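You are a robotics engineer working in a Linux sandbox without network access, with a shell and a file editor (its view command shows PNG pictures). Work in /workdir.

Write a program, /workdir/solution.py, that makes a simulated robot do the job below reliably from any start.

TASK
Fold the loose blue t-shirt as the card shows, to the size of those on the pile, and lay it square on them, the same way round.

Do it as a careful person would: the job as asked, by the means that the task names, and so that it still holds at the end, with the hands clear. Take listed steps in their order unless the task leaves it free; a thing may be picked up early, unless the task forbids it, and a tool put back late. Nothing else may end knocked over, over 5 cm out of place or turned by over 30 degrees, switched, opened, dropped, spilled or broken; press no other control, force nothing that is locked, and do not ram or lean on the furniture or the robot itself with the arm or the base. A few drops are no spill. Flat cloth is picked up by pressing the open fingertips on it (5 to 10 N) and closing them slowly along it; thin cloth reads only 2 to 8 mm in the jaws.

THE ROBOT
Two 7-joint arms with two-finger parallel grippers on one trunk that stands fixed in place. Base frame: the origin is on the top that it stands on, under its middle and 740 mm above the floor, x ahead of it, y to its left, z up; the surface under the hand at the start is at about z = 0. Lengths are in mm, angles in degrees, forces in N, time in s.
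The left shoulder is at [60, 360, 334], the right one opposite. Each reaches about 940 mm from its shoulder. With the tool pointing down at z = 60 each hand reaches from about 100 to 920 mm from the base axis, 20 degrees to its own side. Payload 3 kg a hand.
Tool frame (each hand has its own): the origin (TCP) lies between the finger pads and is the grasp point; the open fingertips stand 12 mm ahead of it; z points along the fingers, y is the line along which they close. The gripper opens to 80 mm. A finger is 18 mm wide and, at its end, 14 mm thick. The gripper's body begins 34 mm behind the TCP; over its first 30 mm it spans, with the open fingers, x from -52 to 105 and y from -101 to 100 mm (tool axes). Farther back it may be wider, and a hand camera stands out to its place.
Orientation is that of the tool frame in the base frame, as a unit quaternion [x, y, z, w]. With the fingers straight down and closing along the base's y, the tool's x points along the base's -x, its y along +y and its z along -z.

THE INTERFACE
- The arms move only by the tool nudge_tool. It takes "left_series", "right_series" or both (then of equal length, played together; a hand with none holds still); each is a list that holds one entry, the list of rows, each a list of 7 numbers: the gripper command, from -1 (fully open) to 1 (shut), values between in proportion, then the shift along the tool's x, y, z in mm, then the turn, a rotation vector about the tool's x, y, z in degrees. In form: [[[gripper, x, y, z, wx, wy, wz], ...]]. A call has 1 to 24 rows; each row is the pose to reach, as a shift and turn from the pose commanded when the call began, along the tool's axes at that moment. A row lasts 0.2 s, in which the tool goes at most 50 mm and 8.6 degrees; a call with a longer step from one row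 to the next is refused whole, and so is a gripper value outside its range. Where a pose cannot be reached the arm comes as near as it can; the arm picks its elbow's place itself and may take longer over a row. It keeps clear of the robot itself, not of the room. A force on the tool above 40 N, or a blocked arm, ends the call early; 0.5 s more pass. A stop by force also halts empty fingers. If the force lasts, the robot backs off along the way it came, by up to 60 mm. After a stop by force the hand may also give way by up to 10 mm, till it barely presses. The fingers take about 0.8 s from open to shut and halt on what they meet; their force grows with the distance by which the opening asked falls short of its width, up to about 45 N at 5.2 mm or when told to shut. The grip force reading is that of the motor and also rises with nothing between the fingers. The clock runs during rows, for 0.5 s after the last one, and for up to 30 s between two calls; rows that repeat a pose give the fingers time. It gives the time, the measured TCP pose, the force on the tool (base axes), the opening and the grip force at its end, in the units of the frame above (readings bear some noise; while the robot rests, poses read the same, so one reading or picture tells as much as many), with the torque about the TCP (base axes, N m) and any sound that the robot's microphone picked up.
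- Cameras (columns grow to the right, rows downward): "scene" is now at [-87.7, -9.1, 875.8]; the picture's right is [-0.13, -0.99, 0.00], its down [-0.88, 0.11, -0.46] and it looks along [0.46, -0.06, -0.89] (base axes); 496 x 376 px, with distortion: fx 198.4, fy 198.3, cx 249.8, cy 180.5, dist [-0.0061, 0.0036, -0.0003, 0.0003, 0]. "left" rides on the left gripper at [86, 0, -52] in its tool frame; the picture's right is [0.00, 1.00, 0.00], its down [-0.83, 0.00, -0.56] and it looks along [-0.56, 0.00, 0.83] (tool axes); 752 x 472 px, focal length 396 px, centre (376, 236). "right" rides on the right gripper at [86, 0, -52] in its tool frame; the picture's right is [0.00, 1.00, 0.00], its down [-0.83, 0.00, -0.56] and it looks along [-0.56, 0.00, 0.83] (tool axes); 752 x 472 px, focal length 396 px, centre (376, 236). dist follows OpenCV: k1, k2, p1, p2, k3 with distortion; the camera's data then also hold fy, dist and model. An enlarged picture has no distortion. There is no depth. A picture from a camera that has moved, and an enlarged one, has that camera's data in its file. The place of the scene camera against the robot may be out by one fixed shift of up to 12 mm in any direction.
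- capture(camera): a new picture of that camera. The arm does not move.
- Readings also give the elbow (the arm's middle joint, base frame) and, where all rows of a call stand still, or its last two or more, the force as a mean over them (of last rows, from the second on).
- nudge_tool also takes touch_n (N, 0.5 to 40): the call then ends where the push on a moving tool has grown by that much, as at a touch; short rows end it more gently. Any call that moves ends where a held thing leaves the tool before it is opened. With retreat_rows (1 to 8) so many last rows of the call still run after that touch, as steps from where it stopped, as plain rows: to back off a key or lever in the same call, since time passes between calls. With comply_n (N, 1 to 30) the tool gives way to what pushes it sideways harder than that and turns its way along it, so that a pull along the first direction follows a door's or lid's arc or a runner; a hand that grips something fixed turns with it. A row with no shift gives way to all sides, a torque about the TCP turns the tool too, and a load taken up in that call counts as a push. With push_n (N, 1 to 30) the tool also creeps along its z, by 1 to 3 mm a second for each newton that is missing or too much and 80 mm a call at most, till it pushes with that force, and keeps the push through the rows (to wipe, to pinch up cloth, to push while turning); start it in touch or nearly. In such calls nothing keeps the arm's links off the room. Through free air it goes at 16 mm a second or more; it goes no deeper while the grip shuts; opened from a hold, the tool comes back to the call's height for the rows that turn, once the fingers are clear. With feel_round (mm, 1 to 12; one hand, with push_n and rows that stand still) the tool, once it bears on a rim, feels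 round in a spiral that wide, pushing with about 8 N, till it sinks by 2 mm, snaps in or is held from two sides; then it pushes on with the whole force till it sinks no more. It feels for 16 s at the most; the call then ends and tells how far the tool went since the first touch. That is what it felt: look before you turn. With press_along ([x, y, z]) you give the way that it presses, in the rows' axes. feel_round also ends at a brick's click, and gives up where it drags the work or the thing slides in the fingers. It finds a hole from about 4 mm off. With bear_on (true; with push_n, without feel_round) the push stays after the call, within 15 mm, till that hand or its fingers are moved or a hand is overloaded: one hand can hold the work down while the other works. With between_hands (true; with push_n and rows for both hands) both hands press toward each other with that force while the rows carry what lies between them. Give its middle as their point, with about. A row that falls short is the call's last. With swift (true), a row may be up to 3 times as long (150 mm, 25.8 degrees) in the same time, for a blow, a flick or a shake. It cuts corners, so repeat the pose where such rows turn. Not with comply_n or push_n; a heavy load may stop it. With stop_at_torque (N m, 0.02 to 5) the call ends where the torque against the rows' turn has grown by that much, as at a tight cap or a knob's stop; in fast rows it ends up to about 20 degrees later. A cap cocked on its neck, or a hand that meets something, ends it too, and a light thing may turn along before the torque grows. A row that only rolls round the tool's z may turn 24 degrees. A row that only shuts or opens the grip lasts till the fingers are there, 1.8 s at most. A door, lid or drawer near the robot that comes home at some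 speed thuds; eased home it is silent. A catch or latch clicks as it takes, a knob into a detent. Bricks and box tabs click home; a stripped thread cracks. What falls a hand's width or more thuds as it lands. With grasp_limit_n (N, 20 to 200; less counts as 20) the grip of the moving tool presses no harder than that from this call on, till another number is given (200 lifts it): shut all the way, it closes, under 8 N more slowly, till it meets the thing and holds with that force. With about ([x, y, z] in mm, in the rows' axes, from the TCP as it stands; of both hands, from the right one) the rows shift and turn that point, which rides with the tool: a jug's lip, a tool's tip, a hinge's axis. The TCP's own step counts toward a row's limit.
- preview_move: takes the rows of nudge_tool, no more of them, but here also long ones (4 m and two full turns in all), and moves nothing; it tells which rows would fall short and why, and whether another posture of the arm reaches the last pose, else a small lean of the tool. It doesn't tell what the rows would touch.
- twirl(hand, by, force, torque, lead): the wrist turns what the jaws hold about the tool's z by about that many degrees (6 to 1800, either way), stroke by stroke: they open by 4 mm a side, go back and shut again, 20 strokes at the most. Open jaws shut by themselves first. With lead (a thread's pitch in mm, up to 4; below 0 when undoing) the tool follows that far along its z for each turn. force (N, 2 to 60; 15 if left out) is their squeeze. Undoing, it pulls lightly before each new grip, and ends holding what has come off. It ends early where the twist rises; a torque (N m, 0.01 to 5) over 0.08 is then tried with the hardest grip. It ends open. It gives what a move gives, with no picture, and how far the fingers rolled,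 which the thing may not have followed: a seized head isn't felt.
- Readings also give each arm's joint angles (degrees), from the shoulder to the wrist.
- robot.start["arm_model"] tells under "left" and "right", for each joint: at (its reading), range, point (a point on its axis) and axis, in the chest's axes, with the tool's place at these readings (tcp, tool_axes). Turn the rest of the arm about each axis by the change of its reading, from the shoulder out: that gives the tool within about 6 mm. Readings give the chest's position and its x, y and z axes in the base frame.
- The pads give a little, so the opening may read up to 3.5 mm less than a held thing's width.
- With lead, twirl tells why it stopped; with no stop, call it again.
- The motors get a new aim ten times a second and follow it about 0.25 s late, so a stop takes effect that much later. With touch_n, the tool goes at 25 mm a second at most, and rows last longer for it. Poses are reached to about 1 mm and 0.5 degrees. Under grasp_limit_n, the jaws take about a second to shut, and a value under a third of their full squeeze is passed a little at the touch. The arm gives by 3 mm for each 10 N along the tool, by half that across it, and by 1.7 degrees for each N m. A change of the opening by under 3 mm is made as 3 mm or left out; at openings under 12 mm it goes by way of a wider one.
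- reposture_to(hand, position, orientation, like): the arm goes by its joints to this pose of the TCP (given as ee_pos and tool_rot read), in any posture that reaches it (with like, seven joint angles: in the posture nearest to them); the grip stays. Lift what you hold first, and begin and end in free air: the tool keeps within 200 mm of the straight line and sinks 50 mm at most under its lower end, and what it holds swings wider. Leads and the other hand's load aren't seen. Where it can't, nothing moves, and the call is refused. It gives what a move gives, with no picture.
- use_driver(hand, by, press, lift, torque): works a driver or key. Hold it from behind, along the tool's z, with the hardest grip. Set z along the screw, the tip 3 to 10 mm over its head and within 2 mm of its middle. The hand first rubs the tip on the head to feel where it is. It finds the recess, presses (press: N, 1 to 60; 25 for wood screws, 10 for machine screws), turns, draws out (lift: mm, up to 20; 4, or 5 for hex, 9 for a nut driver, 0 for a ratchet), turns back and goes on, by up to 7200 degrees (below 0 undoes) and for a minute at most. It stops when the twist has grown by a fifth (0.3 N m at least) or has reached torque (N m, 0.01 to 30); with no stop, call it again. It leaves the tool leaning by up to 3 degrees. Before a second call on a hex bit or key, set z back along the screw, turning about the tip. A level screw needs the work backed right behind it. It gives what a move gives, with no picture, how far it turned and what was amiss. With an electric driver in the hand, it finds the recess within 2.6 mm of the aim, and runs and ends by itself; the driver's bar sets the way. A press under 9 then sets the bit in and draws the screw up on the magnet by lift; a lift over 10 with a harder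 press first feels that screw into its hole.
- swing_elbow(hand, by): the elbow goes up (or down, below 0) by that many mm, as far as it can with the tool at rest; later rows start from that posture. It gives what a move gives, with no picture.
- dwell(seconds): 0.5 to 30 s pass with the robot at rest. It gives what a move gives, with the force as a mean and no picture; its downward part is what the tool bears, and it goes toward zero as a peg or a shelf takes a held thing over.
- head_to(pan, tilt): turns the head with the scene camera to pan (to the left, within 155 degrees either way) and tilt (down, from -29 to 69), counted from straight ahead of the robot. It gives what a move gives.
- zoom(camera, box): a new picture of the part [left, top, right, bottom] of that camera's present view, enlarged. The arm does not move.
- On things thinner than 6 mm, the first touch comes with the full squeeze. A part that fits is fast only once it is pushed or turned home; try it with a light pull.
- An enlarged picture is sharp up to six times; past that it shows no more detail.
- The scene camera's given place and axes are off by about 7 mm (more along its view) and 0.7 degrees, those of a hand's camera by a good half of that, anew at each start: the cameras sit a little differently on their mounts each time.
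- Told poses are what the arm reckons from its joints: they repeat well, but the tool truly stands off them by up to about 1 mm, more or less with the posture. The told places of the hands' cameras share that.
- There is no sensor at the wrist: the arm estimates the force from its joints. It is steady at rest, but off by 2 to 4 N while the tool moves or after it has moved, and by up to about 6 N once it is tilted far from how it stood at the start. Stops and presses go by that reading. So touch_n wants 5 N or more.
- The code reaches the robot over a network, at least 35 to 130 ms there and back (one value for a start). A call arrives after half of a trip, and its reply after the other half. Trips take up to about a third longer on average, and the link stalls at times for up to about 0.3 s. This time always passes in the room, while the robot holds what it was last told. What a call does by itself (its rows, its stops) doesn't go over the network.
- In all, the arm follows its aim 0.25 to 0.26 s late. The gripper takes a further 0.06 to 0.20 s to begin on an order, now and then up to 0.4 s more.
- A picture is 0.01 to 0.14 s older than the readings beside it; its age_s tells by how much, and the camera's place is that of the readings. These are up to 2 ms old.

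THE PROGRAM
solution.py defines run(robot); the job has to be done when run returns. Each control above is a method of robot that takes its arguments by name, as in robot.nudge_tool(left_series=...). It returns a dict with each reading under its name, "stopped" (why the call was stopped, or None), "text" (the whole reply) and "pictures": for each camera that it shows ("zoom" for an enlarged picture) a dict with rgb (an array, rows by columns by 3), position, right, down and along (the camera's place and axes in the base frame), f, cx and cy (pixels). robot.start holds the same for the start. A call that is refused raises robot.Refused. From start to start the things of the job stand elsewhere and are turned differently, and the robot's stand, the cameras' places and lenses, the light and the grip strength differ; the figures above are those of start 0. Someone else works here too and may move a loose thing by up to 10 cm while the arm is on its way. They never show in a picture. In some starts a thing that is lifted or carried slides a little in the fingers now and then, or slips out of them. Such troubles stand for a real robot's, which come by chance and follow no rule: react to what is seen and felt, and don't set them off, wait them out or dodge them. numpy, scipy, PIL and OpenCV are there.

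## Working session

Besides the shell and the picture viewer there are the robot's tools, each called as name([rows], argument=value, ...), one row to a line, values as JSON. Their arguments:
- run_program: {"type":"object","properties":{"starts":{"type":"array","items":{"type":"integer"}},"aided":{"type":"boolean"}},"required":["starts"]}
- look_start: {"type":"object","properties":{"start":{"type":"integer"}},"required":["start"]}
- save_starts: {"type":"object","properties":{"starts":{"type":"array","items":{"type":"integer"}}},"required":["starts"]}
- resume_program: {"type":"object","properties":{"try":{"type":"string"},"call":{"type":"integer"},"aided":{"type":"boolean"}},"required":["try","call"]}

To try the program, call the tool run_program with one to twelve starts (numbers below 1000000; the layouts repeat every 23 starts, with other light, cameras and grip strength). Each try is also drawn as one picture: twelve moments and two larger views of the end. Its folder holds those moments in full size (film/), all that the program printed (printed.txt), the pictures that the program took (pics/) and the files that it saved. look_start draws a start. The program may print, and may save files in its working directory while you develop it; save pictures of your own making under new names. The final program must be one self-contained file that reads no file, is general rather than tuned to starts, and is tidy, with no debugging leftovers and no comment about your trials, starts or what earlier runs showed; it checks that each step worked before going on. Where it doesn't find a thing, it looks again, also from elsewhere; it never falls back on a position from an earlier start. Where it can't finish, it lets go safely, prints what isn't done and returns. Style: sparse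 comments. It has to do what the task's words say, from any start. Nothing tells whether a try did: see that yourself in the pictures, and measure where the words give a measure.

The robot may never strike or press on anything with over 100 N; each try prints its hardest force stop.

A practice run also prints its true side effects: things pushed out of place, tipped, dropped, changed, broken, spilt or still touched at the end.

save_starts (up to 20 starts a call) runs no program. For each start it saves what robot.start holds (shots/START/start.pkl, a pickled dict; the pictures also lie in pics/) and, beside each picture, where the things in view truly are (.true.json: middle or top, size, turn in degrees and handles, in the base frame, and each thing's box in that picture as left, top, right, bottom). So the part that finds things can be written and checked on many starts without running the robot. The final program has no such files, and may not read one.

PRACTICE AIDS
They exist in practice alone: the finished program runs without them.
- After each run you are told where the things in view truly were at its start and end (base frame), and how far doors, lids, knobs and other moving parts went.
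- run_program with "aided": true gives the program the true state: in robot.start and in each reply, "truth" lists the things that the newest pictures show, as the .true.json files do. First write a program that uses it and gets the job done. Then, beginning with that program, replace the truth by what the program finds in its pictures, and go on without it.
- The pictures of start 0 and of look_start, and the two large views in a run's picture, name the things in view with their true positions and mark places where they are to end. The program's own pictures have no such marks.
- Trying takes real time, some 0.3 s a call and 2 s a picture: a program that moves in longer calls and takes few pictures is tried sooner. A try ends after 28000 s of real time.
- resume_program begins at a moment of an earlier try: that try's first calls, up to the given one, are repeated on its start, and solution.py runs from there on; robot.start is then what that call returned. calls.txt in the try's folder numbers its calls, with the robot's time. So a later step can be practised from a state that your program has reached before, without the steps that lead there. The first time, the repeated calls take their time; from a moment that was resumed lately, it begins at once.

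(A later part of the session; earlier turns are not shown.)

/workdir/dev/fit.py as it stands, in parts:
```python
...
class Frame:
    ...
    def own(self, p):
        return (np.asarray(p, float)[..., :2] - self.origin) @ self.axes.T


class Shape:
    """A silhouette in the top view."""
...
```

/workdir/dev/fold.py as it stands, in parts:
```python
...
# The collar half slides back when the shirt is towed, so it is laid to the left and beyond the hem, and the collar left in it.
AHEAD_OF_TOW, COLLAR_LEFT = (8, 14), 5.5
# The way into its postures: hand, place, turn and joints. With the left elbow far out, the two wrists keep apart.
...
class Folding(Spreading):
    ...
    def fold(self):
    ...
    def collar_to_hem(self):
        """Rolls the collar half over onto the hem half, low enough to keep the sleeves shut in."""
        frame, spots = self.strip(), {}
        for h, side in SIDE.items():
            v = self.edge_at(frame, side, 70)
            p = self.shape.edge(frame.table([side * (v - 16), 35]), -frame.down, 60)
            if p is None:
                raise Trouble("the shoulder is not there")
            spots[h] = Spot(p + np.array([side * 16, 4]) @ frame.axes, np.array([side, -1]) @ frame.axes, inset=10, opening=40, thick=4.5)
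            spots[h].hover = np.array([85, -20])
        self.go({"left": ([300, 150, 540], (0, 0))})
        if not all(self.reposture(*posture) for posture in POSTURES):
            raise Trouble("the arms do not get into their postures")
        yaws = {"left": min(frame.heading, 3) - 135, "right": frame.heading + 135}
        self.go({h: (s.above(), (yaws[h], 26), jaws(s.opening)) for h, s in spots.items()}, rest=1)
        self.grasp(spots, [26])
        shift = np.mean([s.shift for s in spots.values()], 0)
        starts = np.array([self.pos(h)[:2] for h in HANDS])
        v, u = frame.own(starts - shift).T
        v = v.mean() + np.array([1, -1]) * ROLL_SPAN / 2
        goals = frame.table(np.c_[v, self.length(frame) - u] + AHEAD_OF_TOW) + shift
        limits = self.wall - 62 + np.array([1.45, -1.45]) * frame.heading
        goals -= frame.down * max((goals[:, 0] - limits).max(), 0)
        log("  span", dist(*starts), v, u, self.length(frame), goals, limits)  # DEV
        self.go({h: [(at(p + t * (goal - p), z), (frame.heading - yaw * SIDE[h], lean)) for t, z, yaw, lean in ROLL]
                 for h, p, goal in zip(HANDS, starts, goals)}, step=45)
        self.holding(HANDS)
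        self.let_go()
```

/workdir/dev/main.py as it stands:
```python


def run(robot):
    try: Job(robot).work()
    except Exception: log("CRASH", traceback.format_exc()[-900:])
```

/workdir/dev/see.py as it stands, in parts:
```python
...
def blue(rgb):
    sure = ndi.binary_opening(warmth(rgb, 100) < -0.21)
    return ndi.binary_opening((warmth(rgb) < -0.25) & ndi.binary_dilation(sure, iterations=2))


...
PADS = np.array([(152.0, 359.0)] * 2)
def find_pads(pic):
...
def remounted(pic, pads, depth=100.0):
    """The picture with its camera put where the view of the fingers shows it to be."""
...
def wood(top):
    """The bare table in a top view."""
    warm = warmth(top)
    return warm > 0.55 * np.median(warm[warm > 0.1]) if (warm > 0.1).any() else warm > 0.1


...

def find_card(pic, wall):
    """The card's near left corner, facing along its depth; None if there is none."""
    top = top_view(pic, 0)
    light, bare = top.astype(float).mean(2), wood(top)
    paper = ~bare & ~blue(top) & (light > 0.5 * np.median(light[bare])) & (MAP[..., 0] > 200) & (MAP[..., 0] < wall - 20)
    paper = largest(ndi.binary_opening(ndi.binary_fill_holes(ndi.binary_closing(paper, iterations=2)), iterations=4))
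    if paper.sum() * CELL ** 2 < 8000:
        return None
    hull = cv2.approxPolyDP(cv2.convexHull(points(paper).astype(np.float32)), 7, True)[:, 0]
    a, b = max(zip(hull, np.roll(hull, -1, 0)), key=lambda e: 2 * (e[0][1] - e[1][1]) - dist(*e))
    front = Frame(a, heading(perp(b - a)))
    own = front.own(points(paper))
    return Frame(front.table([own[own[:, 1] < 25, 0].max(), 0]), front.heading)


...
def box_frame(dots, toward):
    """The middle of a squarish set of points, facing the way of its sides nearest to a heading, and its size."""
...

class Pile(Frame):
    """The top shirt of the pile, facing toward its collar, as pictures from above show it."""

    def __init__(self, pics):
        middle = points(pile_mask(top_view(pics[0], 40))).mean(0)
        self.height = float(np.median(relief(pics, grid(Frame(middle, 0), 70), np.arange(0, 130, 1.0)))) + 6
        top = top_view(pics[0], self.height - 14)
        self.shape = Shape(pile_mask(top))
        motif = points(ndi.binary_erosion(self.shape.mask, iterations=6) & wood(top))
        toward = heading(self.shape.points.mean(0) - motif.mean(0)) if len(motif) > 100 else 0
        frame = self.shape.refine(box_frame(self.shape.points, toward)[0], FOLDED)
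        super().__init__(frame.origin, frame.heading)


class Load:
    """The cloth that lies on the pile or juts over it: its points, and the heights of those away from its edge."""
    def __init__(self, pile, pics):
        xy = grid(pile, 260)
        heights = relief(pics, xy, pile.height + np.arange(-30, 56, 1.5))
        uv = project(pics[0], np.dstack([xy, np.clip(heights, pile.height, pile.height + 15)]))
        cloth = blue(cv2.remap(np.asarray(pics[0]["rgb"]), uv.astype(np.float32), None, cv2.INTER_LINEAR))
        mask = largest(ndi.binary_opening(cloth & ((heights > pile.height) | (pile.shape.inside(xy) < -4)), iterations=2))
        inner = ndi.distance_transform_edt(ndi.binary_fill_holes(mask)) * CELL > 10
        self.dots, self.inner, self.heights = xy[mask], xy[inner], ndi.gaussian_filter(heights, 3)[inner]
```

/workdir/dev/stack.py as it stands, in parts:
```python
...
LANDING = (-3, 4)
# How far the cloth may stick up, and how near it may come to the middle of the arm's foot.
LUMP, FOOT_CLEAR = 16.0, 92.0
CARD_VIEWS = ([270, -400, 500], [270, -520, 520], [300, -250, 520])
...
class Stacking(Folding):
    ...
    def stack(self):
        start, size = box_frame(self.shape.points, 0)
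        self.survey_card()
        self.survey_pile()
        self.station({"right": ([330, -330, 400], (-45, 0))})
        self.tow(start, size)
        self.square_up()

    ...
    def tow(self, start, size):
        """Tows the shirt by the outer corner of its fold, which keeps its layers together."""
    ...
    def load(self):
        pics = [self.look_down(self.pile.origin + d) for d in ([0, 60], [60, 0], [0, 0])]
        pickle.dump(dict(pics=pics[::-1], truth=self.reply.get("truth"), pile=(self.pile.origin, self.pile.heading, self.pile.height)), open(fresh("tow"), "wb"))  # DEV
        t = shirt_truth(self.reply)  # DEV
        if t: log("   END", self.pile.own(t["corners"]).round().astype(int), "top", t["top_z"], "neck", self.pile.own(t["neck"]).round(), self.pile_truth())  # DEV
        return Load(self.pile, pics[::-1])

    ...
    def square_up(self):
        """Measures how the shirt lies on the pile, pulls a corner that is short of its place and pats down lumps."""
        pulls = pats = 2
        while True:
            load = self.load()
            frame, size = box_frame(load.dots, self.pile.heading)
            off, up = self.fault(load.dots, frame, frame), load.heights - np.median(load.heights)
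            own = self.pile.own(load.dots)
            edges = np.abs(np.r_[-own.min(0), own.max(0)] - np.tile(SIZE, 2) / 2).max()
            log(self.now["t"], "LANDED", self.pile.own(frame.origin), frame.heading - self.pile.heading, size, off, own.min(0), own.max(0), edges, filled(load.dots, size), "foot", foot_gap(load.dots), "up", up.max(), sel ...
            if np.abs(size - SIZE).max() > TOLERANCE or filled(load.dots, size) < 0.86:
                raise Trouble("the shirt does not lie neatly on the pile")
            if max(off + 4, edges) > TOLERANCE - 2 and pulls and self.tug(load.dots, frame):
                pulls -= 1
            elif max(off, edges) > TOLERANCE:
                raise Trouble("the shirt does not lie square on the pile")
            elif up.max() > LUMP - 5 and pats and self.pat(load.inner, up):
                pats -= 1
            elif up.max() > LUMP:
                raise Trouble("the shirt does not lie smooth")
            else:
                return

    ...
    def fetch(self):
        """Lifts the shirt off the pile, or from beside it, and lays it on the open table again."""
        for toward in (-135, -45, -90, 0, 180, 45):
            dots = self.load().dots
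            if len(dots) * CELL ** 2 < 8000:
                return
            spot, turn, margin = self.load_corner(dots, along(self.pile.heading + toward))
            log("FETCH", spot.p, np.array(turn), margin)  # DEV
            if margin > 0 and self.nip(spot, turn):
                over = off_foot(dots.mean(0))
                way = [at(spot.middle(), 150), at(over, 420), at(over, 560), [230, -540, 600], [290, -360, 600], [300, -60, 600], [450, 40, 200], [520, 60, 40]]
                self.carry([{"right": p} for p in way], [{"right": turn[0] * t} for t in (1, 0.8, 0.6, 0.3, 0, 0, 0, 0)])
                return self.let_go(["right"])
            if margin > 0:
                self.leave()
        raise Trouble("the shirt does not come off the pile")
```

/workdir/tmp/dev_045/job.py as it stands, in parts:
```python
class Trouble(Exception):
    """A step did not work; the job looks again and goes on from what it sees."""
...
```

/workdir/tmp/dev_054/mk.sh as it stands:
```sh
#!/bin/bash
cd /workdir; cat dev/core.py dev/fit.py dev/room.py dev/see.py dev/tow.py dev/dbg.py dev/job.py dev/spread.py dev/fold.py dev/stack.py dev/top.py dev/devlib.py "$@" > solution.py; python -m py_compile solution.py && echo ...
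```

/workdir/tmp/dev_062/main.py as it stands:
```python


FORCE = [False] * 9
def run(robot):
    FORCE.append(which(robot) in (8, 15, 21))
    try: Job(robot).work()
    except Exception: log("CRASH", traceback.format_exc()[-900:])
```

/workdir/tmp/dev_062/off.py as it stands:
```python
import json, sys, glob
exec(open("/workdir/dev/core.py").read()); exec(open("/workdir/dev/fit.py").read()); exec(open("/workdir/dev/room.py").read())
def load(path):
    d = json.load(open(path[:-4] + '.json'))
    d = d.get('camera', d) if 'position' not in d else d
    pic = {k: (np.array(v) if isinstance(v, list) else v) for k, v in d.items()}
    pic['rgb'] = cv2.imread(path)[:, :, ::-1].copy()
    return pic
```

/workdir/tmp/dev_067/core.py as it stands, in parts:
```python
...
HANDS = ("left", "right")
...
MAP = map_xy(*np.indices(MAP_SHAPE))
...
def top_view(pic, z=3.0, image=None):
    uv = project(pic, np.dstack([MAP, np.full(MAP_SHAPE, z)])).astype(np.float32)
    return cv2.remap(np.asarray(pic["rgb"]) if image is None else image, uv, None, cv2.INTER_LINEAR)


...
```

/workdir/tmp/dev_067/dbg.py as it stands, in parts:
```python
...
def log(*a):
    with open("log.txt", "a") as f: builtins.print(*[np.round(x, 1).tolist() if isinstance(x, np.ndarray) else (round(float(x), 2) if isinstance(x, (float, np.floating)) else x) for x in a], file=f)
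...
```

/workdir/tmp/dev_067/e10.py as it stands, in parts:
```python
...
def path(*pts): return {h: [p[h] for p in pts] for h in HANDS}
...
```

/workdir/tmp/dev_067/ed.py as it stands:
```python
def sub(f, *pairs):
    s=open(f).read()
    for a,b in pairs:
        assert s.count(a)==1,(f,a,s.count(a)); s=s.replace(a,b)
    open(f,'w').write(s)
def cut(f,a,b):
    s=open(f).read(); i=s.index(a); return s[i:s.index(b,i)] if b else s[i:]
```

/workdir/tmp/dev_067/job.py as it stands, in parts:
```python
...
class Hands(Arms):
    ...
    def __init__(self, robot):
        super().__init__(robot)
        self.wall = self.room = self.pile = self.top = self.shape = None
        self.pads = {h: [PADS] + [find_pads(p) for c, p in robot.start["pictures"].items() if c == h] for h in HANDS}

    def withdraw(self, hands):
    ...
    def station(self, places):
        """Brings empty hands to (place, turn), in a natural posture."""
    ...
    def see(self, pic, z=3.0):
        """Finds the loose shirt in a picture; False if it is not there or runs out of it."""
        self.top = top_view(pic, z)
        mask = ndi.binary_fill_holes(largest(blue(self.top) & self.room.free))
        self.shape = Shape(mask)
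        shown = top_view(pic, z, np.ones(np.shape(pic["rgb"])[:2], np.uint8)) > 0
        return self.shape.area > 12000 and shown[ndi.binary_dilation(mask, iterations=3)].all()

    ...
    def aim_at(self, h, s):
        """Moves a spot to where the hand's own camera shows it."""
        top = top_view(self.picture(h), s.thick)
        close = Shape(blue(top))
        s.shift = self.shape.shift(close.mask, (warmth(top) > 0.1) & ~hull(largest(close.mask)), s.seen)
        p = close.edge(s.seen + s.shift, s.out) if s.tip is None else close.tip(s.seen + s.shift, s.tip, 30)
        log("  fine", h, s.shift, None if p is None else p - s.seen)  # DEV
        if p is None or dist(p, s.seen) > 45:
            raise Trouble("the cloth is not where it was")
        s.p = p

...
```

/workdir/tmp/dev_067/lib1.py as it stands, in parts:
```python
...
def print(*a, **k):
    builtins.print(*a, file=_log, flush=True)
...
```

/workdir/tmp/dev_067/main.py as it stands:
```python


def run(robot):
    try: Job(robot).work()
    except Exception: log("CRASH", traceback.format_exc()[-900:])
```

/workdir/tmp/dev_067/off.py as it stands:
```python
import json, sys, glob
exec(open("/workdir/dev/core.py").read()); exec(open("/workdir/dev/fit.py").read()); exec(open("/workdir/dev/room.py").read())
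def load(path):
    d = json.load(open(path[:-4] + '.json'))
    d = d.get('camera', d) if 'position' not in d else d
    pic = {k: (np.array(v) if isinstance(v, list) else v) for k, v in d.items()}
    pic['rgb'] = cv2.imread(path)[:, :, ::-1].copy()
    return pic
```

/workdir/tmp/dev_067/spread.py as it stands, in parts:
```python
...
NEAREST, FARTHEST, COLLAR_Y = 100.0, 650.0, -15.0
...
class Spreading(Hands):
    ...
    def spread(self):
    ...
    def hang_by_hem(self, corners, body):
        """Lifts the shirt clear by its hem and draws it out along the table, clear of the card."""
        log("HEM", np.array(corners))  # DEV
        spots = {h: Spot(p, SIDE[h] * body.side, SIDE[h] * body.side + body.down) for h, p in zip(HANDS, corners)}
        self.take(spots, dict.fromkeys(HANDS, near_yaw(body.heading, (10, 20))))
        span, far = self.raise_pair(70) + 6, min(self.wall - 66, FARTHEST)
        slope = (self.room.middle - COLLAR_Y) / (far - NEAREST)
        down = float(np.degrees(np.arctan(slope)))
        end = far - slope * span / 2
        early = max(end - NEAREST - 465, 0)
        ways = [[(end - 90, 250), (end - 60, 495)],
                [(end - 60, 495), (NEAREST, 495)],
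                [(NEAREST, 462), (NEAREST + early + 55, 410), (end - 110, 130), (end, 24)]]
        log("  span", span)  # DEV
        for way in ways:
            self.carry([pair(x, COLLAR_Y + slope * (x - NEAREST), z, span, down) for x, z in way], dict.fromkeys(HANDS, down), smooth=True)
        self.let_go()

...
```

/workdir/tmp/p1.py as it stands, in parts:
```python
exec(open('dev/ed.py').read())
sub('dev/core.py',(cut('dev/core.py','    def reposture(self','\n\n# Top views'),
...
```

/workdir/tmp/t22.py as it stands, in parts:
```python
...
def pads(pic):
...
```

```bash
cd /workdir; cp -r dev tmp/dev_068; cat > tmp/t79.py <<'EOF'
exec(open('/workdir/dev/off.py').read()); exec(open('/workdir/dev/see.py').read()); import pickle,os,re
def table_edge(top, near):
    band = np.abs(MAP[:, 0, 0] - near) <= 16
    bare = ndi.binary_opening(wood(top), iterations=2)[band]
    ends = bare[-1] & ~bare[0] & top[band][0].any(-1)
    return (float(np.percentile(MAP[band, 0, 0][bare[:, ends].argmax(0)], 30)) if ends.sum() > 20 else near), ends.sum()
for f in sorted(glob.glob('runs/06[378]_start*')):
    wall=float(open(f+'/log.txt').readline().split()[1]); out=[]; pads={h:[PADS] for h in HANDS}
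    for p in sorted(glob.glob(f+'/pics/*_left.png')+glob.glob(f+'/pics/*_right.png'))[:45]:
        pic=load(p); h=p.split('_')[-1][:-4]
        if pic['position'][2]>300: pads[h].append(find_pads(pic))
        if pic['position'][2]>250 or pic['position'][0]<wall-260 or pic['along'][0]<0.2: continue
        pic=remounted(pic,np.median(pads[h],0)); e,n=table_edge(top_view(pic,2.4),wall); out.append(f"{h[0]}{e:.0f}/{n}")
    print(int(f.split('start')[1])%23,f[5:],wall,*out)
EOF
python tmp/t79.py | sort -n
```

```text
0 063_start1012 686.0 l678/264 l678/217 r672/229 l678/184 r670/167
0 068_start138 680.0 l678/323 l676/211 r676/199 l678/202 r680/0
1 067_start116 730.0 r726/339 l724/186 r726/193 l724/204 r726/200
2 063_start1014 728.0 r724/273 l724/222 r724/195 l726/209 r726/198
2 068_start140 732.0 r728/125 l724/224 r726/190 l728/206 r728/200
3 063_start1015 678.0 l676/219 r672/200 l672/197 r670/193 l676/195 r674/191
3 068_start141 672.0 l672/217 r676/203 l668/200 l674/199 r676/200
4 067_start119 734.0 l728/243 l726/204 r726/217 l728/201 r728/196
5 067_start120 728.0 r730/163 l724/192 r730/185 l728/207 r732/200 r730/319
6 063_start1018 736.0 l726/255 l728/189 l726/251 l728/252 l726/246 l726/190 r724/189 l728/201 r724/204
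6 068_start144 736.0 l726/259 l726/198 r724/225 l728/202 r726/205
7 067_start122 730.0 l728/221 l726/192 r722/186 l728/207 r724/197
7 068_start145 730.0 l726/205 l724/179 r726/192 l726/194 r726/198
8 063_start1020 734.0 l728/236 l728/298 l728/250 l726/183 r724/193 l726/209 r726/207
8 067_start123 732.0 l724/247 l724/203 r726/228 l724/221 r728/204
8 068_start146 730.0 l724/180 l724/194 r726/205 l724/213 r728/206
9 063_start1021 678.0 l676/323 l674/187 r678/196 l676/192 r678/0
10 067_start125 724.0 l722/304 l722/185 r726/208 l724/202 r726/204
10 068_start148 734.0 l726/214 r726/207 l724/195 r724/189 l726/204 r726/201
11 063_start1023 730.0 l728/262 l726/199 r722/209 l726/191 r722/217 l728/129 r724/276 l726/218 r724/197 l726/192 r726/212
11 067_start126 734.0 l726/192 r728/211 l726/191 r726/193 l726/191 r728/213 l726/147 r726/301 l726/216 r726/188 l726/193
11 068_start149 726.0 l724/195 r724/203 l722/214 r724/238 l722/208 r724/218
12 063_start1024 680.0 l676/224 r676/239 l676/212 r674/206 l678/203 r678/191 l678/234
13 067_start128 738.0 l726/188 l728/217 r738/0 l728/208 r738/0
13 068_start151 728.0 r726/282 l724/207 r722/197 l726/204 r726/203
14 063_start1026 722.0 l722/250 l722/189 r724/191 l722/212 r726/200
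14 067_start129 728.0 l726/246 l724/225 r722/196 l726/214 r724/204
15 063_start1027 680.0 l678/208 l676/217 r678/210 l678/197 r678/184
16 067_start131 732.0 l728/206 l726/192 r728/227 l728/203 r730/207
17 067_start132 730.0 l724/316 l726/219 r726/189 l726/201 r726/197
18 063_start1030 680.0 l676/206 l676/212 r680/193 l678/202 r680/193
18 068_start156 676.0 l676/316 l674/189 r670/202 l676/187 r678/103
21 063_start1033 726.0 l720/314 l724/221 r726/194 l726/205 r728/201
21 067_start136 726.0 l722/265 l720/175 r726/187 l722/195 r726/202
21 068_start159 734.0 l728/213 l728/210 r726/192 l728/222 r728/200
22 068_start160 738.0 l730/186 l728/177 r730/190 l732/170 r730/198
```

```bash
cd /workdir; for f in runs/068_start*; do echo $f $(head -1 $f/log.txt | cut -c1-12) ; grep -E "span .*\[\[" $f/log.txt | cut -c1-170; grep -E "PACK|END|TUG" $f/log.txt | cut -c1-160; done
```

```text
runs/068_start138 room 680.0 [
  span 163.83 [85.3, -75.7] [13.3, 45.0] 487.74 [[618.3, 48.6], [587.1, -112.5]] [618.3, 617.7]
PACK [224.1, 240.8] 0.92 True
   END [[-88, 125], [103, 137], [115, -83], [-78, -116]] top 97.0 neck [4.0, 102.0] []
TUG [-74.9, -119.3] [-14.1, -0.1] 4.31
   END [[-88, -115], [-88, 125], [109, 129], [100, -96]] top 97.0 neck [-5.0, 92.0] []
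   END [[-87, -116], [-88, 126], [109, 128], [99, -102]] top 95.0 neck [-3.0, 92.0] []
   END [[-87, -117], [-88, 126], [109, 128], [99, -103]] top 93.0 neck [-4.0, 92.0] []
runs/068_start140 room 732.0 [
  span 161.03 [82.5, -78.5] [26.2, 36.3] 487.22 [[655.7, 52.7], [648.1, -108.4]] [671.3, 668.7]
PACK [210.6, 238.3] 0.95 True
   END [[-100, 105], [107, 115], [101, -114], [-90, -121]] top 102.0 neck [2.0, 95.0] [([196.0, -602.0, 52.0], -25.0)]
   END [[-100, 105], [106, 114], [103, -113], [-90, -123]] top 96.0 neck [5.0, 94.0] [([196.0, -602.0, 52.0], -25.0)]
runs/068_start141 room 672.0 [
  span 156.29 [81.3, -79.7] [27.5, 29.5] 489.8 [[609.4, 56.6], [606.2, -104.4]] [609.4, 610.6]
PACK [210.0, 238.0] 0.96 True
   END [[-94, 119], [115, 123], [101, -109], [-81, -119]] top 98.0 neck [-3.0, 94.0] [([145.0, -583.0, 52.0], -13.0)]
   END [[-94, 120], [115, 123], [101, -109], [-82, -120]] top 97.0 neck [-3.0, 94.0] [([145.0, -583.0, 52.0], -13.0)]
runs/068_start144 room 736.0 [
  span 152.91 [80.5, -80.5] [26.3, 38.9] 487.29 [[653.9, 50.0], [636.2, -110.6]] [671.3, 676.7]
PACK [210.0, 240.0] 0.93 True
   END [[-76, 118], [126, 102], [83, -119], [-88, -116]] top 98.0 neck [2.0, 90.0] [([186.0, -567.0, 52.0], -8.0)]
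TUG [117.2, 97.0] [-6.5, 13.8] 5.79
   END [[-75, 120], [121, 110], [99, -110], [-82, -111]] top 98.0 neck [4.0, 100.0] [([186.0, -567.0, 52.0], -8.0)]
runs/068_start145 room 730.0 [
  span 152.26 [84.4, -76.6] [23.2, 36.7] 487.35 [[661.6, 52.2], [645.3, -108.5]] [666.6, 669.4]
PACK [220.0, 242.0] 0.91 True
   END [[-88, -120], [-107, 111], [105, 124], [98, -108]] top 102.0 neck [5.0, 92.0] [([102.0, -571.0, 52.0], 14.0)]
TUG [-82.0, -120.0] [-12.8, 3.4] 4.06
   END [[-96, -115], [-106, 110], [104, 119], [86, -117]] top 103.0 neck [-4.0, 83.0] [([102.0, -571.0, 52.0], 14.0)]
   END [[-96, -120], [-110, 107], [104, 119], [86, -120]] top 95.0 neck [-2.0, 83.0] [([102.0, -571.0, 52.0], 14.0)]
runs/068_start146 room 730.0 [
  span 150.41 [84.8, -76.2] [27.0, 42.3] 490.19 [[629.0, 129.1], [626.7, -32.6]] [674.7, 661.3]
PACK [211.6, 242.9] 0.94 True
   END [[-91, 119], [109, 117], [88, -126], [-90, -121]] top 99.0 neck [3.0, 85.0] [([156.0, -581.0, 52.0], -22.0)]
   END [[-92, 120], [108, 116], [86, -125], [-92, -121]] top 96.0 neck [3.0, 85.0] [([156.0, -581.0, 52.0], -21.0)]
   END [[-92, 119], [108, 116], [86, -124], [-93, -122]] top 95.0 neck [5.0, 85.0] [([156.0, -581.0, 52.0], -21.0)]
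runs/068_start148 room 734.0 [
  span 159.99 [77.8, -83.2] [22.5, 29.0] 488.07 [[660.9, 49.2], [651.8, -111.7]] [670.7, 673.3]
PACK [210.0, 236.0] 0.92 True
   END [[-91, -113], [-96, 111], [104, 117], [101, -108]] top 100.0 neck [-9.0, 99.0] [([262.0, -540.0, 52.0], 15.0)]
runs/068_start149 room 726.0 [
  span 172.46 [80.8, -80.2] [18.5, 43.1] 488.38 [[626.5, 165.4], [634.5, 2.8]] [680.7, 647.3]
  span 159.22 [83.0, -78.0] [22.9, 30.7] 485.01 [[611.6, 150.4], [634.7, -9.2]] [679.9, 648.1]
PACK [223.3, 230.0] 0.93 True
   END [[-121, 104], [72, 131], [91, -97], [-106, -114]] top 105.0 neck [-14.0, 106.0] [([121.0, -580.0, 52.0], -13.0)]
TUG [-111.1, 99.4] [6.1, 12.7] 14.35
   END [[-116, 111], [68, 132], [87, -96], [-112, -107]] top 104.0 neck [-21.0, 114.0] [([121.0, -580.0, 52.0], -13.0)]
   END [[-116, 111], [68, 132], [87, -96], [-112, -107]] top 104.0 neck [-21.0, 114.0] [([121.0, -580.0, 52.0], -13.0)]
PACK [220.0, 236.9] 0.93 True
   END [[-107, 110], [101, 118], [95, -114], [-102, -117]] top 100.0 neck [7.0, 98.0] [([120.0, -580.0, 52.0], -13.0)]
   END [[-105, 111], [103, 118], [98, -115], [-98, -119]] top 98.0 neck [14.0, 97.0] [([120.0, -580.0, 52.0], -12.0)]
   END [[-106, 111], [102, 118], [97, -115], [-98, -118]] top 96.0 neck [14.0, 97.0] [([120.0, -580.0, 52.0], -12.0)]
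runs/068_start151 room 728.0 [
  span 161.45 [80.5, -80.5] [31.9, 30.2] 491.14 [[649.4, 66.4], [660.9, -94.2]] [671.1, 660.9]
PACK [207.3, 239.6] 0.94 True
   END [[-93, -117], [-95, 106], [99, 115], [89, -115]] top 103.0 neck [-1.0, 95.0] [([99.0, -588.0, 52.0], 10.0)]
   END [[-92, -118], [-95, 106], [102, 114], [92, -118]] top 94.0 neck [1.0, 95.0] [([99.0, -588.0, 52.0], 10.0)]
runs/068_start156 room 676.0 [
  span 157.54 [82.3, -78.7] [16.8, 42.1] 486.12 [[611.3, 51.7], [580.6, -108.3]] [611.2, 616.8]
  span 161.63 [78.3, -82.7] [21.4, 28.8] 478.11 [[612.0, 63.8], [600.7, -96.9]] [612.0, 616.0]
  span 166.44 [75.3, -85.7] [29.9, 31.8] 458.42 [[611.2, 56.7], [603.8, -104.1]] [611.2, 616.8]
  span 159.79 [81.9, -79.1] [22.3, 28.2] 483.63 [[613.4, 69.2], [606.5, -91.8]] [613.4, 614.6]
PACK [204.9, 243.8] 0.94 True
   END [[-82, -122], [-83, 122], [115, 117], [95, -116]] top 105.0 neck [5.0, 80.0] [([63.0, -584.0, 52.0], 4.0)]
   END [[-84, -125], [-84, 122], [114, 117], [95, -121]] top 94.0 neck [5.0, 80.0] [([63.0, -584.0, 52.0], 4.0)]
   END [[-84, -126], [-84, 122], [114, 117], [94, -121]] top 93.0 neck [5.0, 80.0] [([63.0, -584.0, 52.0], 4.0)]
   END [[-84, -126], [-84, 122], [114, 117], [94, -121]] top 93.0 neck [5.0, 80.0] [([63.0, -584.0, 52.0], 4.0)]
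   END [[472, 288], [473, 468], [615, 434], [554, 276]] top 87.0 neck [542.0, 437.0] [([62.0, -585.0, 52.0], 4.0)]
PACK [214.1, 241.5] 0.91 True
   END [[-94, -119], [-102, 119], [82, 137], [100, -92]] top 119.0 neck [5.0, 89.0] [([62.0, -585.0, 52.0], 4.0)]
TUG [95.2, -93.0] [-10.2, -16.5] 5.1
   END [[-94, -119], [-102, 119], [86, 132], [87, -105]] top 104.0 neck [10.0, 85.0] [([62.0, -584.0, 52.0], 4.0)]
   END [[-94, -123], [-102, 119], [86, 131], [90, -105]] top 101.0 neck [10.0, 85.0] [([62.0, -585.0, 52.0], 4.0)]
TUG [-87.8, -122.2] [-14.5, 5.1] 2.1
   END [[-103, -115], [-104, 116], [84, 127], [83, -112]] top 102.0 neck [4.0, 77.0] [([62.0, -585.0, 52.0], 4.0)]
   END [[-105, -119], [-104, 116], [84, 126], [73, -122]] top 98.0 neck [4.0, 77.0] [([62.0, -585.0, 52.0], 4.0)]
   END [[-105, -119], [-104, 116], [84, 126], [73, -122]] top 98.0 neck [4.0, 77.0] [([62.0, -585.0, 52.0], 4.0)]
   END [[454, 390], [564, 463], [584, 272], [478, 242]] top 97.0 neck [544.0, 417.0] [([59.0, -588.0, 52.0], 5.0)]
PACK [225.4, 225.7] 0.74 False
   END [[411, 595], [606, 623], [648, 400], [455, 380]] top 47.0 neck [539.0, 588.0] [([59.0, -588.0, 52.0], 5.0)]
PACK [217.6, 241.5] 0.92 True
   END [[-95, -119], [-113, 115], [80, 132], [91, -106]] top 101.0 neck [-7.0, 94.0] [([58.0, -588.0, 52.0], 5.0)]
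TUG [87.8, -104.4] [-6.2, -13.8] 3.71
   END [[-95, -120], [-112, 115], [87, 128], [80, -118]] top 98.0 neck [7.0, 85.0] [([58.0, -588.0, 52.0], 5.0)]
   END [[-98, -121], [-112, 115], [87, 128], [80, -118]] top 96.0 neck [7.0, 85.0] [([58.0, -588.0, 52.0], 5.0)]
   END [[-99, -120], [-113, 115], [86, 128], [80, -119]] top 94.0 neck [7.0, 85.0] [([58.0, -588.0, 52.0], 5.0)]
runs/068_start159 room 734.0 [
  span 151.5 [83.9, -77.1] [23.9, 35.5] 489.13 [[636.7, 103.7], [639.0, -57.7]] [679.2, 664.8]
PACK [211.3, 236.5] 0.92 True
   END [[-87, 117], [116, 111], [88, -113], [-88, -121]] top 106.0 neck [5.0, 87.0] [([159.0, -588.0, 52.0], -18.0)]
   END [[-86, 116], [117, 111], [88, -114], [-87, -121]] top 98.0 neck [12.0, 84.0] [([159.0, -589.0, 52.0], -18.0)]
TUG [-89.6, -116.1] [1.3, -6.1] 8.48
   END [[-88, 114], [116, 110], [84, -117], [-81, -123]] top 99.0 neck [-1.0, 78.0] [([159.0, -589.0, 52.0], -18.0)]
   END [[-89, 113], [116, 110], [82, -123], [-81, -125]] top 97.0 neck [-1.0, 78.0] [([159.0, -589.0, 52.0], -18.0)]
runs/068_start160 room 738.0 [
  span 157.07 [80.0, -81.0] [23.9, 35.5] 487.5 [[667.1, 39.9], [645.8, -120.1]] [671.0, 681.0]
PACK [224.2, 233.1] 0.92 True
   END [[-90, -115], [-115, 117], [95, 137], [98, -94]] top 97.0 neck [-20.0, 107.0] [([258.0, -662.0, 52.0], 9.0)]
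TUG [93.0, -95.0] [-2.3, -17.8] 4.13
   END [[-91, -117], [-113, 117], [106, 127], [90, -108]] top 101.0 neck [-2.0, 96.0] [([258.0, -662.0, 52.0], 9.0)]
   END [[-93, -118], [-113, 118], [105, 127], [90, -107]] top 96.0 neck [-2.0, 97.0] [([258.0, -662.0, 52.0], 9.0)]
```

```bash
cd /workdir; cat > tmp/ap1.py <<'EOF'
exec(open('dev/ed.py').read())
sub('dev/see.py',
('''def find_card(pic, wall):''',
'''def close_wall(top, near):
    """The wall in a close top view, where it lies near some x, or None. From above, the table's edge shows a little nearer."""
    band = np.abs(MAP[:, 0, 0] - near + 4) <= 16
    bare = ndi.binary_opening(wood(top), iterations=2)[band]
    ends = bare[-1] & ~bare[0] & top[band][0].any(-1)
    return np.percentile(MAP[band, 0, 0][bare[:, ends].argmax(0)], 30) + 4 if ends.sum() > 60 else None


def find_card(pic, wall):'''),
('''ndi.gaussian_filter(heights, 3)[inner]''', '''ndi.gaussian_filter(ndi.median_filter(heights, 9), 3)[inner]'''),
('''class Pile(Frame):''',
'''def jutting(own):
    """How far a part of a squarish set of points stands out from the rest of its side."""
    found = []
    for a, b in (own.T, own.T[::-1]):
        lanes = np.digitize(a, np.linspace(a.min() + 10, a.max() - 10, 30))
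        found += [out.max() - np.percentile(ndi.maximum(out, lanes, range(1, 30)), 70) for out in (b, -b)]
    return max(found)


class Pile(Frame):'''))
sub('dev/job.py',
('''        self.wall = self.room = self.pile = self.top = self.shape = None
''', '''        self.wall = self.room = self.pile = self.top = self.shape = None
        self.walls = []
'''),
('''        close = Shape(blue(top))
''', '''        close, wall = Shape(blue(top)), close_wall(top, self.wall)
        if wall and s.seen[0] > self.wall - 130:
            self.walls.append(wall)
            self.wall = self.room.wall = float(np.median(self.walls))
            log("  wall", wall, self.wall)  # DEV
'''))
sub('dev/spread.py', ('min(self.wall - 66, FARTHEST)', 'min(self.wall - 70, FARTHEST)'))
sub('dev/fold.py', ('self.wall - 62 +', 'self.wall - 64 +'), ('= (8, 14), 5.5', '= (8, 20), 5.5'))
sub('dev/stack.py',
('for d in ([0, 60], [60, 0], [0, 0])]', 'for d in ([0, 60], [110, 0], [0, -60], [0, 0])]'),
('max(off + 4, edges)', 'max(off + 2, edges)'),
('''# How far the cloth may stick up, and how near it may come to the middle of the arm's foot.
LUMP, FOOT_CLEAR = 16.0, 92.0''', '''# How far the cloth may stick up and out, and how near it may come to the middle of the arm's foot.
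LUMP, JUT, FOOT_CLEAR = 16.0, 11.0, 92.0'''),
('''            elif up.max() > LUMP - 5 and''', '''            elif jutting(frame.own(load.dots)) > JUT:
                raise Trouble("a part of the shirt sticks out")
            elif up.max() > LUMP - 5 and'''),
('''"up", up.max(),''', '''"jut", jutting(frame.own(load.dots)), "up", up.max(),'''),
('''        for toward in (-135, -45, -90, 0, 180, 45):
''', '''        self.station({"left": ([360, 420, 430], (0, 0))})
        for toward in (-135, -45, -90, 0, 180, 45):
'''))
EOF
python tmp/ap1.py; dev/mk.sh dev/main.py; cat > tmp/t80.py <<'EOF'
exec(open('/workdir/dev/off.py').read()); exec(open('/workdir/dev/see.py').read()); import pickle,os,re
for f in sorted(glob.glob('runs/06[78]_start*')):
    if not os.path.exists(f+'/tow0.pkl'): continue
    T=sorted(glob.glob(f+'/tow*.pkl'),key=lambda s:int(re.findall(r'tow(\d+)',s)[0])); out=[]
    for t in T:
        d=pickle.load(open(t,'rb')); pile=Pile(pickle.load(open(f+'/pile.pkl','rb'))['pics']) if t==T[0] else pile
        L=Load(pile,d['pics']); F,size=box_frame(L.dots,pile.heading); tr=[x for x in d['truth'] or [] if x['name']=='blue t-shirt']
        out.append(f"{(L.heights-np.median(L.heights)).max():.0f}/{tr[0]['top_z'] if tr else 0:.0f}/j{jutting(F.own(L.dots)):.0f}")
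    print(f[5:],*out)
EOF
python tmp/t80.py
```

```text
ok
067_start116 12/99/j4 12/99/j5 12/99/j4 11/96/j5
067_start119 10/98/j5 11/97/j5 14/97/j9 13/97/j8 9/96/j7 8/95/j9
067_start120 14/101/j4 13/101/j4 13/94/j3 9/94/j3
067_start122 8/96/j7 8/96/j8 6/96/j6 7/96/j7
067_start123 10/98/j5 8/96/j4 12/100/j7 12/100/j11 7/95/j8 5/94/j7
067_start125 13/98/j5 13/98/j9 10/96/j2 8/96/j5
067_start126 17/100/j8 17/100/j6 17/100/j7 17/100/j5
067_start128 14/102/j6 17/103/j4 17/103/j4 18/103/j4 15/101/j4
067_start129 17/105/j3 11/98/j3 11/98/j4 10/97/j6 8/95/j3
067_start131 10/98/j6 9/97/j7 9/97/j5 9/97/j5 6/95/j7
067_start132 7/96/j3 7/96/j5 6/96/j4 6/92/j3
067_start136 9/97/j2 10/97/j2 7/97/j2 9/97/j2
068_start138 12/97/j9 15/97/j6 10/95/j8 8/93/j8
068_start140 14/102/j3 8/96/j2
068_start141 15/98/j5 9/97/j6
068_start144 11/98/j8 9/98/j7
068_start145 16/102/j3 18/103/j3 10/95/j1
068_start146 13/99/j4 12/96/j2 10/95/j4
068_start148 10/100/j4
068_start149 18/105/j7 19/104/j9 19/104/j6 14/100/j5 11/98/j7 11/96/j6
068_start151 18/103/j4 9/94/j6
numpy/_core/fromnumeric.py:3860: RuntimeWarning: Mean of empty slice.
  return _methods._mean(a, axis=axis, dtype=dtype,
numpy/_core/_methods.py:144: RuntimeWarning: invalid value encountered in scalar divide
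  ret = ret.dtype.type(ret / rcount)
Traceback (most recent call last):
  File "/workdir/tmp/t80.py", line 8, in <module>
    out.append(f"{(L.heights-np.median(L.heights)).max():.0f}/{tr[0]['top_z'] if tr else 0:.0f}/j{jutting(F.own(L.dots)):.0f}")
                  ~~~~~~~~~~~~~~~~~~~~~~~~~~~~~~~~~~~~^^
ValueError: zero-size array to reduction operation maximum which has no identity
```

```bash
cd /workdir; dev/mk.sh dev/main.py; for L in 060_start83 067_start126; do T=250 LOAD=runs/$L python dev/mock.py 0 runs/052_start9/k03_s1.pkl T2 flat half strip pack; grep -E "CRASH|Error|ROUND|LANDED|PAT|TUG|wall|FETCH" tmp/mock/log.txt | cut -c1-200; done
```

```text
ok
Done: the shirt lies folded and square on the pile.
  wall 668.0 668.0
  wall 680.0 674.0
  wall 686.0 680.0
  wall 680.0 680.0
  wall 686.0 680.0
193.2 LANDED [-5.0, 8.0] -0.0 [210.0, 236.0] 8.0 [-110.0, -110.0] [100.0, 126.0] 12.0 0.95 foot 53.29 jut 8.0 up 11.54 [70.0, 60.0]
PAT [70.0, 60.0] 11.54 [-90.0, -42.0] 10.66
PAT [66.0, 2.0] 10.7 [-90.0, -42.0] 12.08
PAT [60.0, -72.0] 10.19 [-90.0, -42.0] 19.84
218.8 LANDED [-5.0, 8.0] -0.0 [210.0, 236.0] 8.0 [-110.0, -110.0] [100.0, 126.0] 12.0 0.95 foot 53.29 jut 8.0 up 11.54 [70.0, 60.0]
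PAT [70.0, 60.0] 11.54 [-90.0, -42.0] 10.66
PAT [66.0, 2.0] 10.7 [-90.0, -42.0] 12.08
PAT [60.0, -72.0] 10.19 [-90.0, -42.0] 19.84
244.4 LANDED [-5.0, 8.0] -0.0 [210.0, 236.0] 8.0 [-110.0, -110.0] [100.0, 126.0] 12.0 0.95 foot 53.29 jut 8.0 up 11.54 [70.0, 60.0]
Not done: the shirt does not come to lie flat.
  wall 668.0 668.0
  wall 680.0 674.0
  wall 686.0 680.0
  wall 680.0 680.0
  wall 686.0 680.0
193.2 LANDED [3.0, 0.3] -0.81 [224.2, 246.8] 4.63 [-110.0, -124.0] [114.0, 124.0] 7.0 0.94 foot 28.56 jut 7.63 up 16.67 [82.0, -38.0]
PAT [82.0, -38.0] 16.67 [-90.0, -42.0] 8.04
PAT [78.0, -78.0] 12.58 [-90.0, -42.0] 13.74
PAT [86.0, 2.0] 9.82 [-90.0, -42.0] 4.13
218.8 LANDED [3.0, 0.3] -0.81 [224.2, 246.8] 4.63 [-110.0, -124.0] [114.0, 124.0] 7.0 0.94 foot 28.56 jut 7.63 up 16.67 [82.0, -38.0]
PAT [82.0, -38.0] 16.67 [-90.0, -42.0] 8.04
PAT [78.0, -78.0] 12.58 [-90.0, -42.0] 13.74
PAT [86.0, 2.0] 9.82 [-90.0, -42.0] 4.13
244.4 LANDED [3.0, 0.3] -0.81 [224.2, 246.8] 4.63 [-110.0, -124.0] [114.0, 124.0] 7.0 0.94 foot 28.56 jut 7.63 up 16.67 [82.0, -38.0]
244.4 ROUND FAILED the shirt does not lie smooth
FETCH [-95.4, -688.1] [-46.1, 0.0] 19.9
270.2 ROUND FAILED the shirt does not come to lie flat
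```

run_program(starts=[162,165,166,170,173,175,176,177,178,180,181,183], aided=true)

```text
start 162: the program ran to its end; ended at 989 s after 522 calls; force stops 0; side effects: none; picture: runs/069_start162/film.png
truly, at the start (base frame, mm): blue t-shirt middle [180.0, -105.0, 26.0], its own corners (two of the hem, then the upper outer ends) [[121.0, -112.0, 6.0], [159.0, -74.0, 2.0], [181.0, -140.0, 1.0], [219.0, 36.0, 7.0]], the middle of its top edge [229.0, -79.0, 2.0], 20% lying open; folding card middle [557.0, -654.0, 133.0], turned -104.0 degrees; folded blue t-shirt middle [181.0, -579.0, 52.0], turned -71.0 degrees
truly, at the end (base frame, mm): blue t-shirt middle [174.0, -584.0, 74.0], its own corners (two of the hem, then the upper outer ends) [[293.0, -507.0, 66.0], [314.0, -594.0, 71.0], [173.0, -633.0, 67.0], [82.0, -533.0, 71.0]], the middle of its top edge [273.0, -541.0, 68.0], 29% lying open; folded blue t-shirt middle [181.0, -579.0, 52.0], turned -71.0 degrees
Done: the shirt lies folded and square on the pile.

start 165: the program ran to its end; ended at 1421 s after 763 calls; force stops 0; side effects: none; picture: runs/069_start165/film.png
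truly, at the start (base frame, mm): blue t-shirt middle [244.0, -152.0, 26.0], its own corners (two of the hem, then the upper outer ends) [[192.0, -182.0, 6.0], [212.0, -132.0, 2.0], [258.0, -184.0, 1.0], [223.0, -8.0, 7.0]], the middle of its top edge [278.0, -109.0, 2.0], 21% lying open; folding card middle [510.0, -578.0, 133.0], turned -101.0 degrees; folded blue t-shirt middle [178.0, -621.0, 52.0], turned -86.0 degrees
truly, at the end (base frame, mm): blue t-shirt middle [167.0, -634.0, 74.0], its own corners (two of the hem, then the upper outer ends) [[307.0, -602.0, 76.0], [296.0, -706.0, 84.0], [141.0, -696.0, 71.0], [106.0, -577.0, 76.0]], the middle of its top edge [264.0, -621.0, 78.0], 28% lying open; folded blue t-shirt middle [175.0, -623.0, 52.0], turned -87.0 degrees
Done: the shirt lies folded and square on the pile.

start 166: the program ran to its end; ended at 303 s after 173 calls; force stops 0; side effects: none; picture: runs/069_start166/film.png
truly, at the start (base frame, mm): blue t-shirt middle [238.0, -140.0, 26.0], its own corners (two of the hem, then the upper outer ends) [[182.0, -161.0, 6.0], [211.0, -115.0, 2.0], [247.0, -174.0, 1.0], [243.0, 6.0, 7.0]], the middle of its top edge [280.0, -104.0, 2.0], 20% lying open; folding card middle [504.0, -673.0, 133.0], turned -81.0 degrees; folded blue t-shirt middle [164.0, -570.0, 52.0], turned -72.0 degrees
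truly, at the end (base frame, mm): blue t-shirt middle [145.0, -578.0, 75.0], its own corners (two of the hem, then the upper outer ends) [[250.0, -516.0, 74.0], [277.0, -589.0, 72.0], [136.0, -649.0, 71.0], [61.0, -502.0, 74.0]], the middle of its top edge [256.0, -533.0, 70.0], 27% lying open; folded blue t-shirt middle [164.0, -570.0, 52.0], turned -72.0 degrees
Done: the shirt lies folded and square on the pile.

start 170: the program ran to its end; ended at 355 s after 202 calls; force stops 0; side effects: none; picture: runs/069_start170/film.png
truly, at the start (base frame, mm): blue t-shirt middle [191.0, -107.0, 26.0], its own corners (two of the hem, then the upper outer ends) [[138.0, -133.0, 6.0], [161.0, -85.0, 2.0], [203.0, -139.0, 1.0], [181.0, 39.0, 7.0]], the middle of its top edge [229.0, -66.0, 2.0], 21% lying open; folding card middle [499.0, -550.0, 133.0], turned -104.0 degrees; folded blue t-shirt middle [32.0, -621.0, 52.0], turned -96.0 degrees; folded blue t-shirt middle [41.0, -627.0, 31.0], turned -95.0 degrees
truly, at the end (base frame, mm): blue t-shirt middle [21.0, -619.0, 74.0], its own corners (two of the hem, then the upper outer ends) [[162.0, -612.0, 76.0], [131.0, -719.0, 75.0], [-44.0, -692.0, 73.0], [-25.0, -551.0, 71.0]], the middle of its top edge [118.0, -640.0, 68.0], 28% lying open; folded blue t-shirt middle [32.0, -622.0, 52.0], turned -96.0 degrees
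Done: the shirt lies folded and square on the pile.

start 173: the program ran to its end; ended at 1834 s after 1052 calls; force stops 0; side effects: none; picture: runs/069_start173/film.png
truly, at the start (base frame, mm): blue t-shirt middle [196.0, -117.0, 26.0], its own corners (two of the hem, then the upper outer ends) [[137.0, -122.0, 6.0], [176.0, -86.0, 2.0], [195.0, -152.0, 1.0], [239.0, 23.0, 7.0]], the middle of its top edge [246.0, -93.0, 2.0], 20% lying open; folding card middle [428.0, -698.0, 133.0], turned -110.0 degrees; folded blue t-shirt middle [52.0, -650.0, 52.0], turned -109.0 degrees
truly, at the end (base frame, mm): blue t-shirt middle [370.0, -20.0, 5.0], its own corners (two of the hem, then the upper outer ends) [[631.0, 147.0, 6.0], [610.0, -177.0, 4.0], [265.0, -193.0, 1.0], [280.0, 158.0, 1.0]], the middle of its top edge [151.0, -23.0, 2.0], 90% lying open
Not done: the shirt does not come to lie flat.

start 175: the program ran to its end; ended at 905 s after 493 calls; force stops 0; side effects: none; picture: runs/069_start175/film.png
truly, at the start (base frame, mm): blue t-shirt middle [190.0, -53.0, 26.0], its own corners (two of the hem, then the upper outer ends) [[131.0, -60.0, 6.0], [169.0, -22.0, 2.0], [190.0, -88.0, 1.0], [230.0, 88.0, 7.0]], the middle of its top edge [239.0, -27.0, 2.0], 21% lying open; folding card middle [530.0, -482.0, 133.0], turned -78.0 degrees; folded blue t-shirt middle [185.0, -584.0, 52.0], turned -77.0 degrees
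truly, at the end (base frame, mm): blue t-shirt middle [173.0, -597.0, 75.0], its own corners (two of the hem, then the upper outer ends) [[293.0, -557.0, 75.0], [305.0, -624.0, 77.0], [156.0, -658.0, 72.0], [110.0, -539.0, 77.0]], the middle of its top edge [279.0, -560.0, 77.0], 28% lying open; folded blue t-shirt middle [185.0, -584.0, 52.0], turned -77.0 degrees
Done: the shirt lies folded and square on the pile.

start 176: the program ran to its end; ended at 311 s after 179 calls; force stops 0; side effects: none; picture: runs/069_start176/film.png
truly, at the start (base frame, mm): blue t-shirt middle [178.0, -96.0, 26.0], its own corners (two of the hem, then the upper outer ends) [[120.0, -112.0, 6.0], [152.0, -69.0, 2.0], [183.0, -131.0, 1.0], [195.0, 49.0, 7.0]], the middle of its top edge [222.0, -64.0, 2.0], 20% lying open; folding card middle [440.0, -700.0, 133.0], turned -107.0 degrees
truly, at the end (base frame, mm): blue t-shirt middle [93.0, -627.0, 74.0], its own corners (two of the hem, then the upper outer ends) [[223.0, -588.0, 76.0], [228.0, -674.0, 84.0], [74.0, -691.0, 72.0], [41.0, -570.0, 80.0]], the middle of its top edge [193.0, -609.0, 71.0], 28% lying open; folded blue t-shirt middle [104.0, -620.0, 52.0], turned -81.0 degrees
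Done: the shirt lies folded and square on the pile.

start 177: the program ran to its end; ended at 292 s after 174 calls; force stops 0; side effects: none; picture: runs/069_start177/film.png
truly, at the start (base frame, mm): blue t-shirt middle [197.0, -96.0, 26.0], its own corners (two of the hem, then the upper outer ends) [[145.0, -126.0, 6.0], [165.0, -76.0, 2.0], [211.0, -128.0, 1.0], [176.0, 48.0, 7.0]], the middle of its top edge [231.0, -53.0, 2.0], 20% lying open; folding card middle [513.0, -591.0, 133.0], turned -95.0 degrees; folded blue t-shirt middle [115.0, -581.0, 10.0], turned -89.0 degrees
truly, at the end (base frame, mm): blue t-shirt middle [96.0, -588.0, 74.0], its own corners (two of the hem, then the upper outer ends) [[229.0, -565.0, 77.0], [221.0, -628.0, 76.0], [51.0, -664.0, 76.0], [37.0, -540.0, 71.0]], the middle of its top edge [200.0, -573.0, 71.0], 28% lying open; folded blue t-shirt middle [110.0, -585.0, 52.0], turned -88.0 degrees
Done: the shirt lies folded and square on the pile.

start 178: the program ran to its end; ended at 382 s after 241 calls; force stops 0; side effects: none; picture: runs/069_start178/film.png
truly, at the start (base frame, mm): blue t-shirt middle [189.0, -130.0, 26.0], its own corners (two of the hem, then the upper outer ends) [[144.0, -169.0, 6.0], [154.0, -117.0, 2.0], [209.0, -159.0, 1.0], [141.0, 8.0, 7.0]], the middle of its top edge [215.0, -81.0, 2.0], 20% lying open; folding card middle [566.0, -612.0, 133.0], turned -79.0 degrees; folded blue t-shirt middle [145.0, -617.0, 52.0], turned -97.0 degrees
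truly, at the end (base frame, mm): blue t-shirt middle [136.0, -625.0, 73.0], its own corners (two of the hem, then the upper outer ends) [[275.0, -612.0, 70.0], [259.0, -688.0, 70.0], [91.0, -693.0, 71.0], [96.0, -544.0, 74.0]], the middle of its top edge [235.0, -644.0, 68.0], 29% lying open; folded blue t-shirt middle [145.0, -617.0, 52.0], turned -97.0 degrees
Done: the shirt lies folded and square on the pile.

start 180: the program ran to its end; ended at 518 s after 304 calls; force stops 0; side effects: none; picture: runs/069_start180/film.png
truly, at the start (base frame, mm): blue t-shirt middle [181.0, -107.0, 26.0], its own corners (two of the hem, then the upper outer ends) [[121.0, -110.0, 6.0], [162.0, -75.0, 2.0], [178.0, -142.0, 1.0], [229.0, 31.0, 7.0]], the middle of its top edge [231.0, -85.0, 2.0], 20% lying open; folding card middle [572.0, -538.0, 133.0], turned -95.0 degrees; folded blue t-shirt middle [155.0, -707.0, 52.0], turned -71.0 degrees
truly, at the end (base frame, mm): blue t-shirt middle [142.0, -718.0, 74.0], its own corners (two of the hem, then the upper outer ends) [[271.0, -649.0, 77.0], [302.0, -755.0, 75.0], [123.0, -814.0, 75.0], [54.0, -675.0, 76.0]], the middle of its top edge [223.0, -675.0, 74.0], 30% lying open; folded blue t-shirt middle [155.0, -707.0, 52.0], turned -71.0 degrees
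Done: the shirt lies folded and square on the pile.

start 181: the program ran to its end; ended at 310 s after 176 calls; force stops 0; side effects: none; picture: runs/069_start181/film.png
truly, at the start (base frame, mm): blue t-shirt middle [128.0, -94.0, 26.0], its own corners (two of the hem, then the upper outer ends) [[70.0, -106.0, 6.0], [104.0, -65.0, 2.0], [132.0, -128.0, 1.0], [154.0, 50.0, 7.0]], the middle of its top edge [175.0, -63.0, 2.0], 20% lying open; folding card middle [499.0, -607.0, 133.0], turned -106.0 degrees; folded blue t-shirt middle [167.0, -591.0, 52.0], turned -93.0 degrees
truly, at the end (base frame, mm): blue t-shirt middle [158.0, -592.0, 74.0], its own corners (two of the hem, then the upper outer ends) [[292.0, -577.0, 78.0], [283.0, -657.0, 74.0], [132.0, -647.0, 71.0], [109.0, -524.0, 76.0]], the middle of its top edge [259.0, -595.0, 75.0], 28% lying open; folded blue t-shirt middle [167.0, -591.0, 52.0], turned -93.0 degrees
Done: the shirt lies folded and square on the pile.

start 183: the program ran to its end; ended at 661 s after 364 calls; force stops 0; side effects: none; picture: runs/069_start183/film.png
truly, at the start (base frame, mm): blue t-shirt middle [166.0, -121.0, 26.0], its own corners (two of the hem, then the upper outer ends) [[106.0, -120.0, 6.0], [149.0, -88.0, 2.0], [162.0, -156.0, 1.0], [223.0, 13.0, 7.0]], the middle of its top edge [218.0, -102.0, 2.0], 20% lying open; folded blue t-shirt middle [258.0, -662.0, 52.0], turned -81.0 degrees; folded blue t-shirt middle [270.0, -656.0, 31.0], turned -80.0 degrees; folded blue t-shirt middle [264.0, -652.0, 10.0], turned -82.0 degrees; folding card middle [612.0, -715.0, 133.0], turned -91.0 degrees
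truly, at the end (base frame, mm): blue t-shirt middle [247.0, -669.0, 74.0], its own corners (two of the hem, then the upper outer ends) [[380.0, -635.0, 74.0], [382.0, -702.0, 77.0], [182.0, -729.0, 78.0], [195.0, -638.0, 71.0]], the middle of its top edge [351.0, -649.0, 72.0], 27% lying open; folded blue t-shirt middle [258.0, -662.0, 52.0], turned -81.0 degrees
Done: the shirt lies folded and square on the pile.
```

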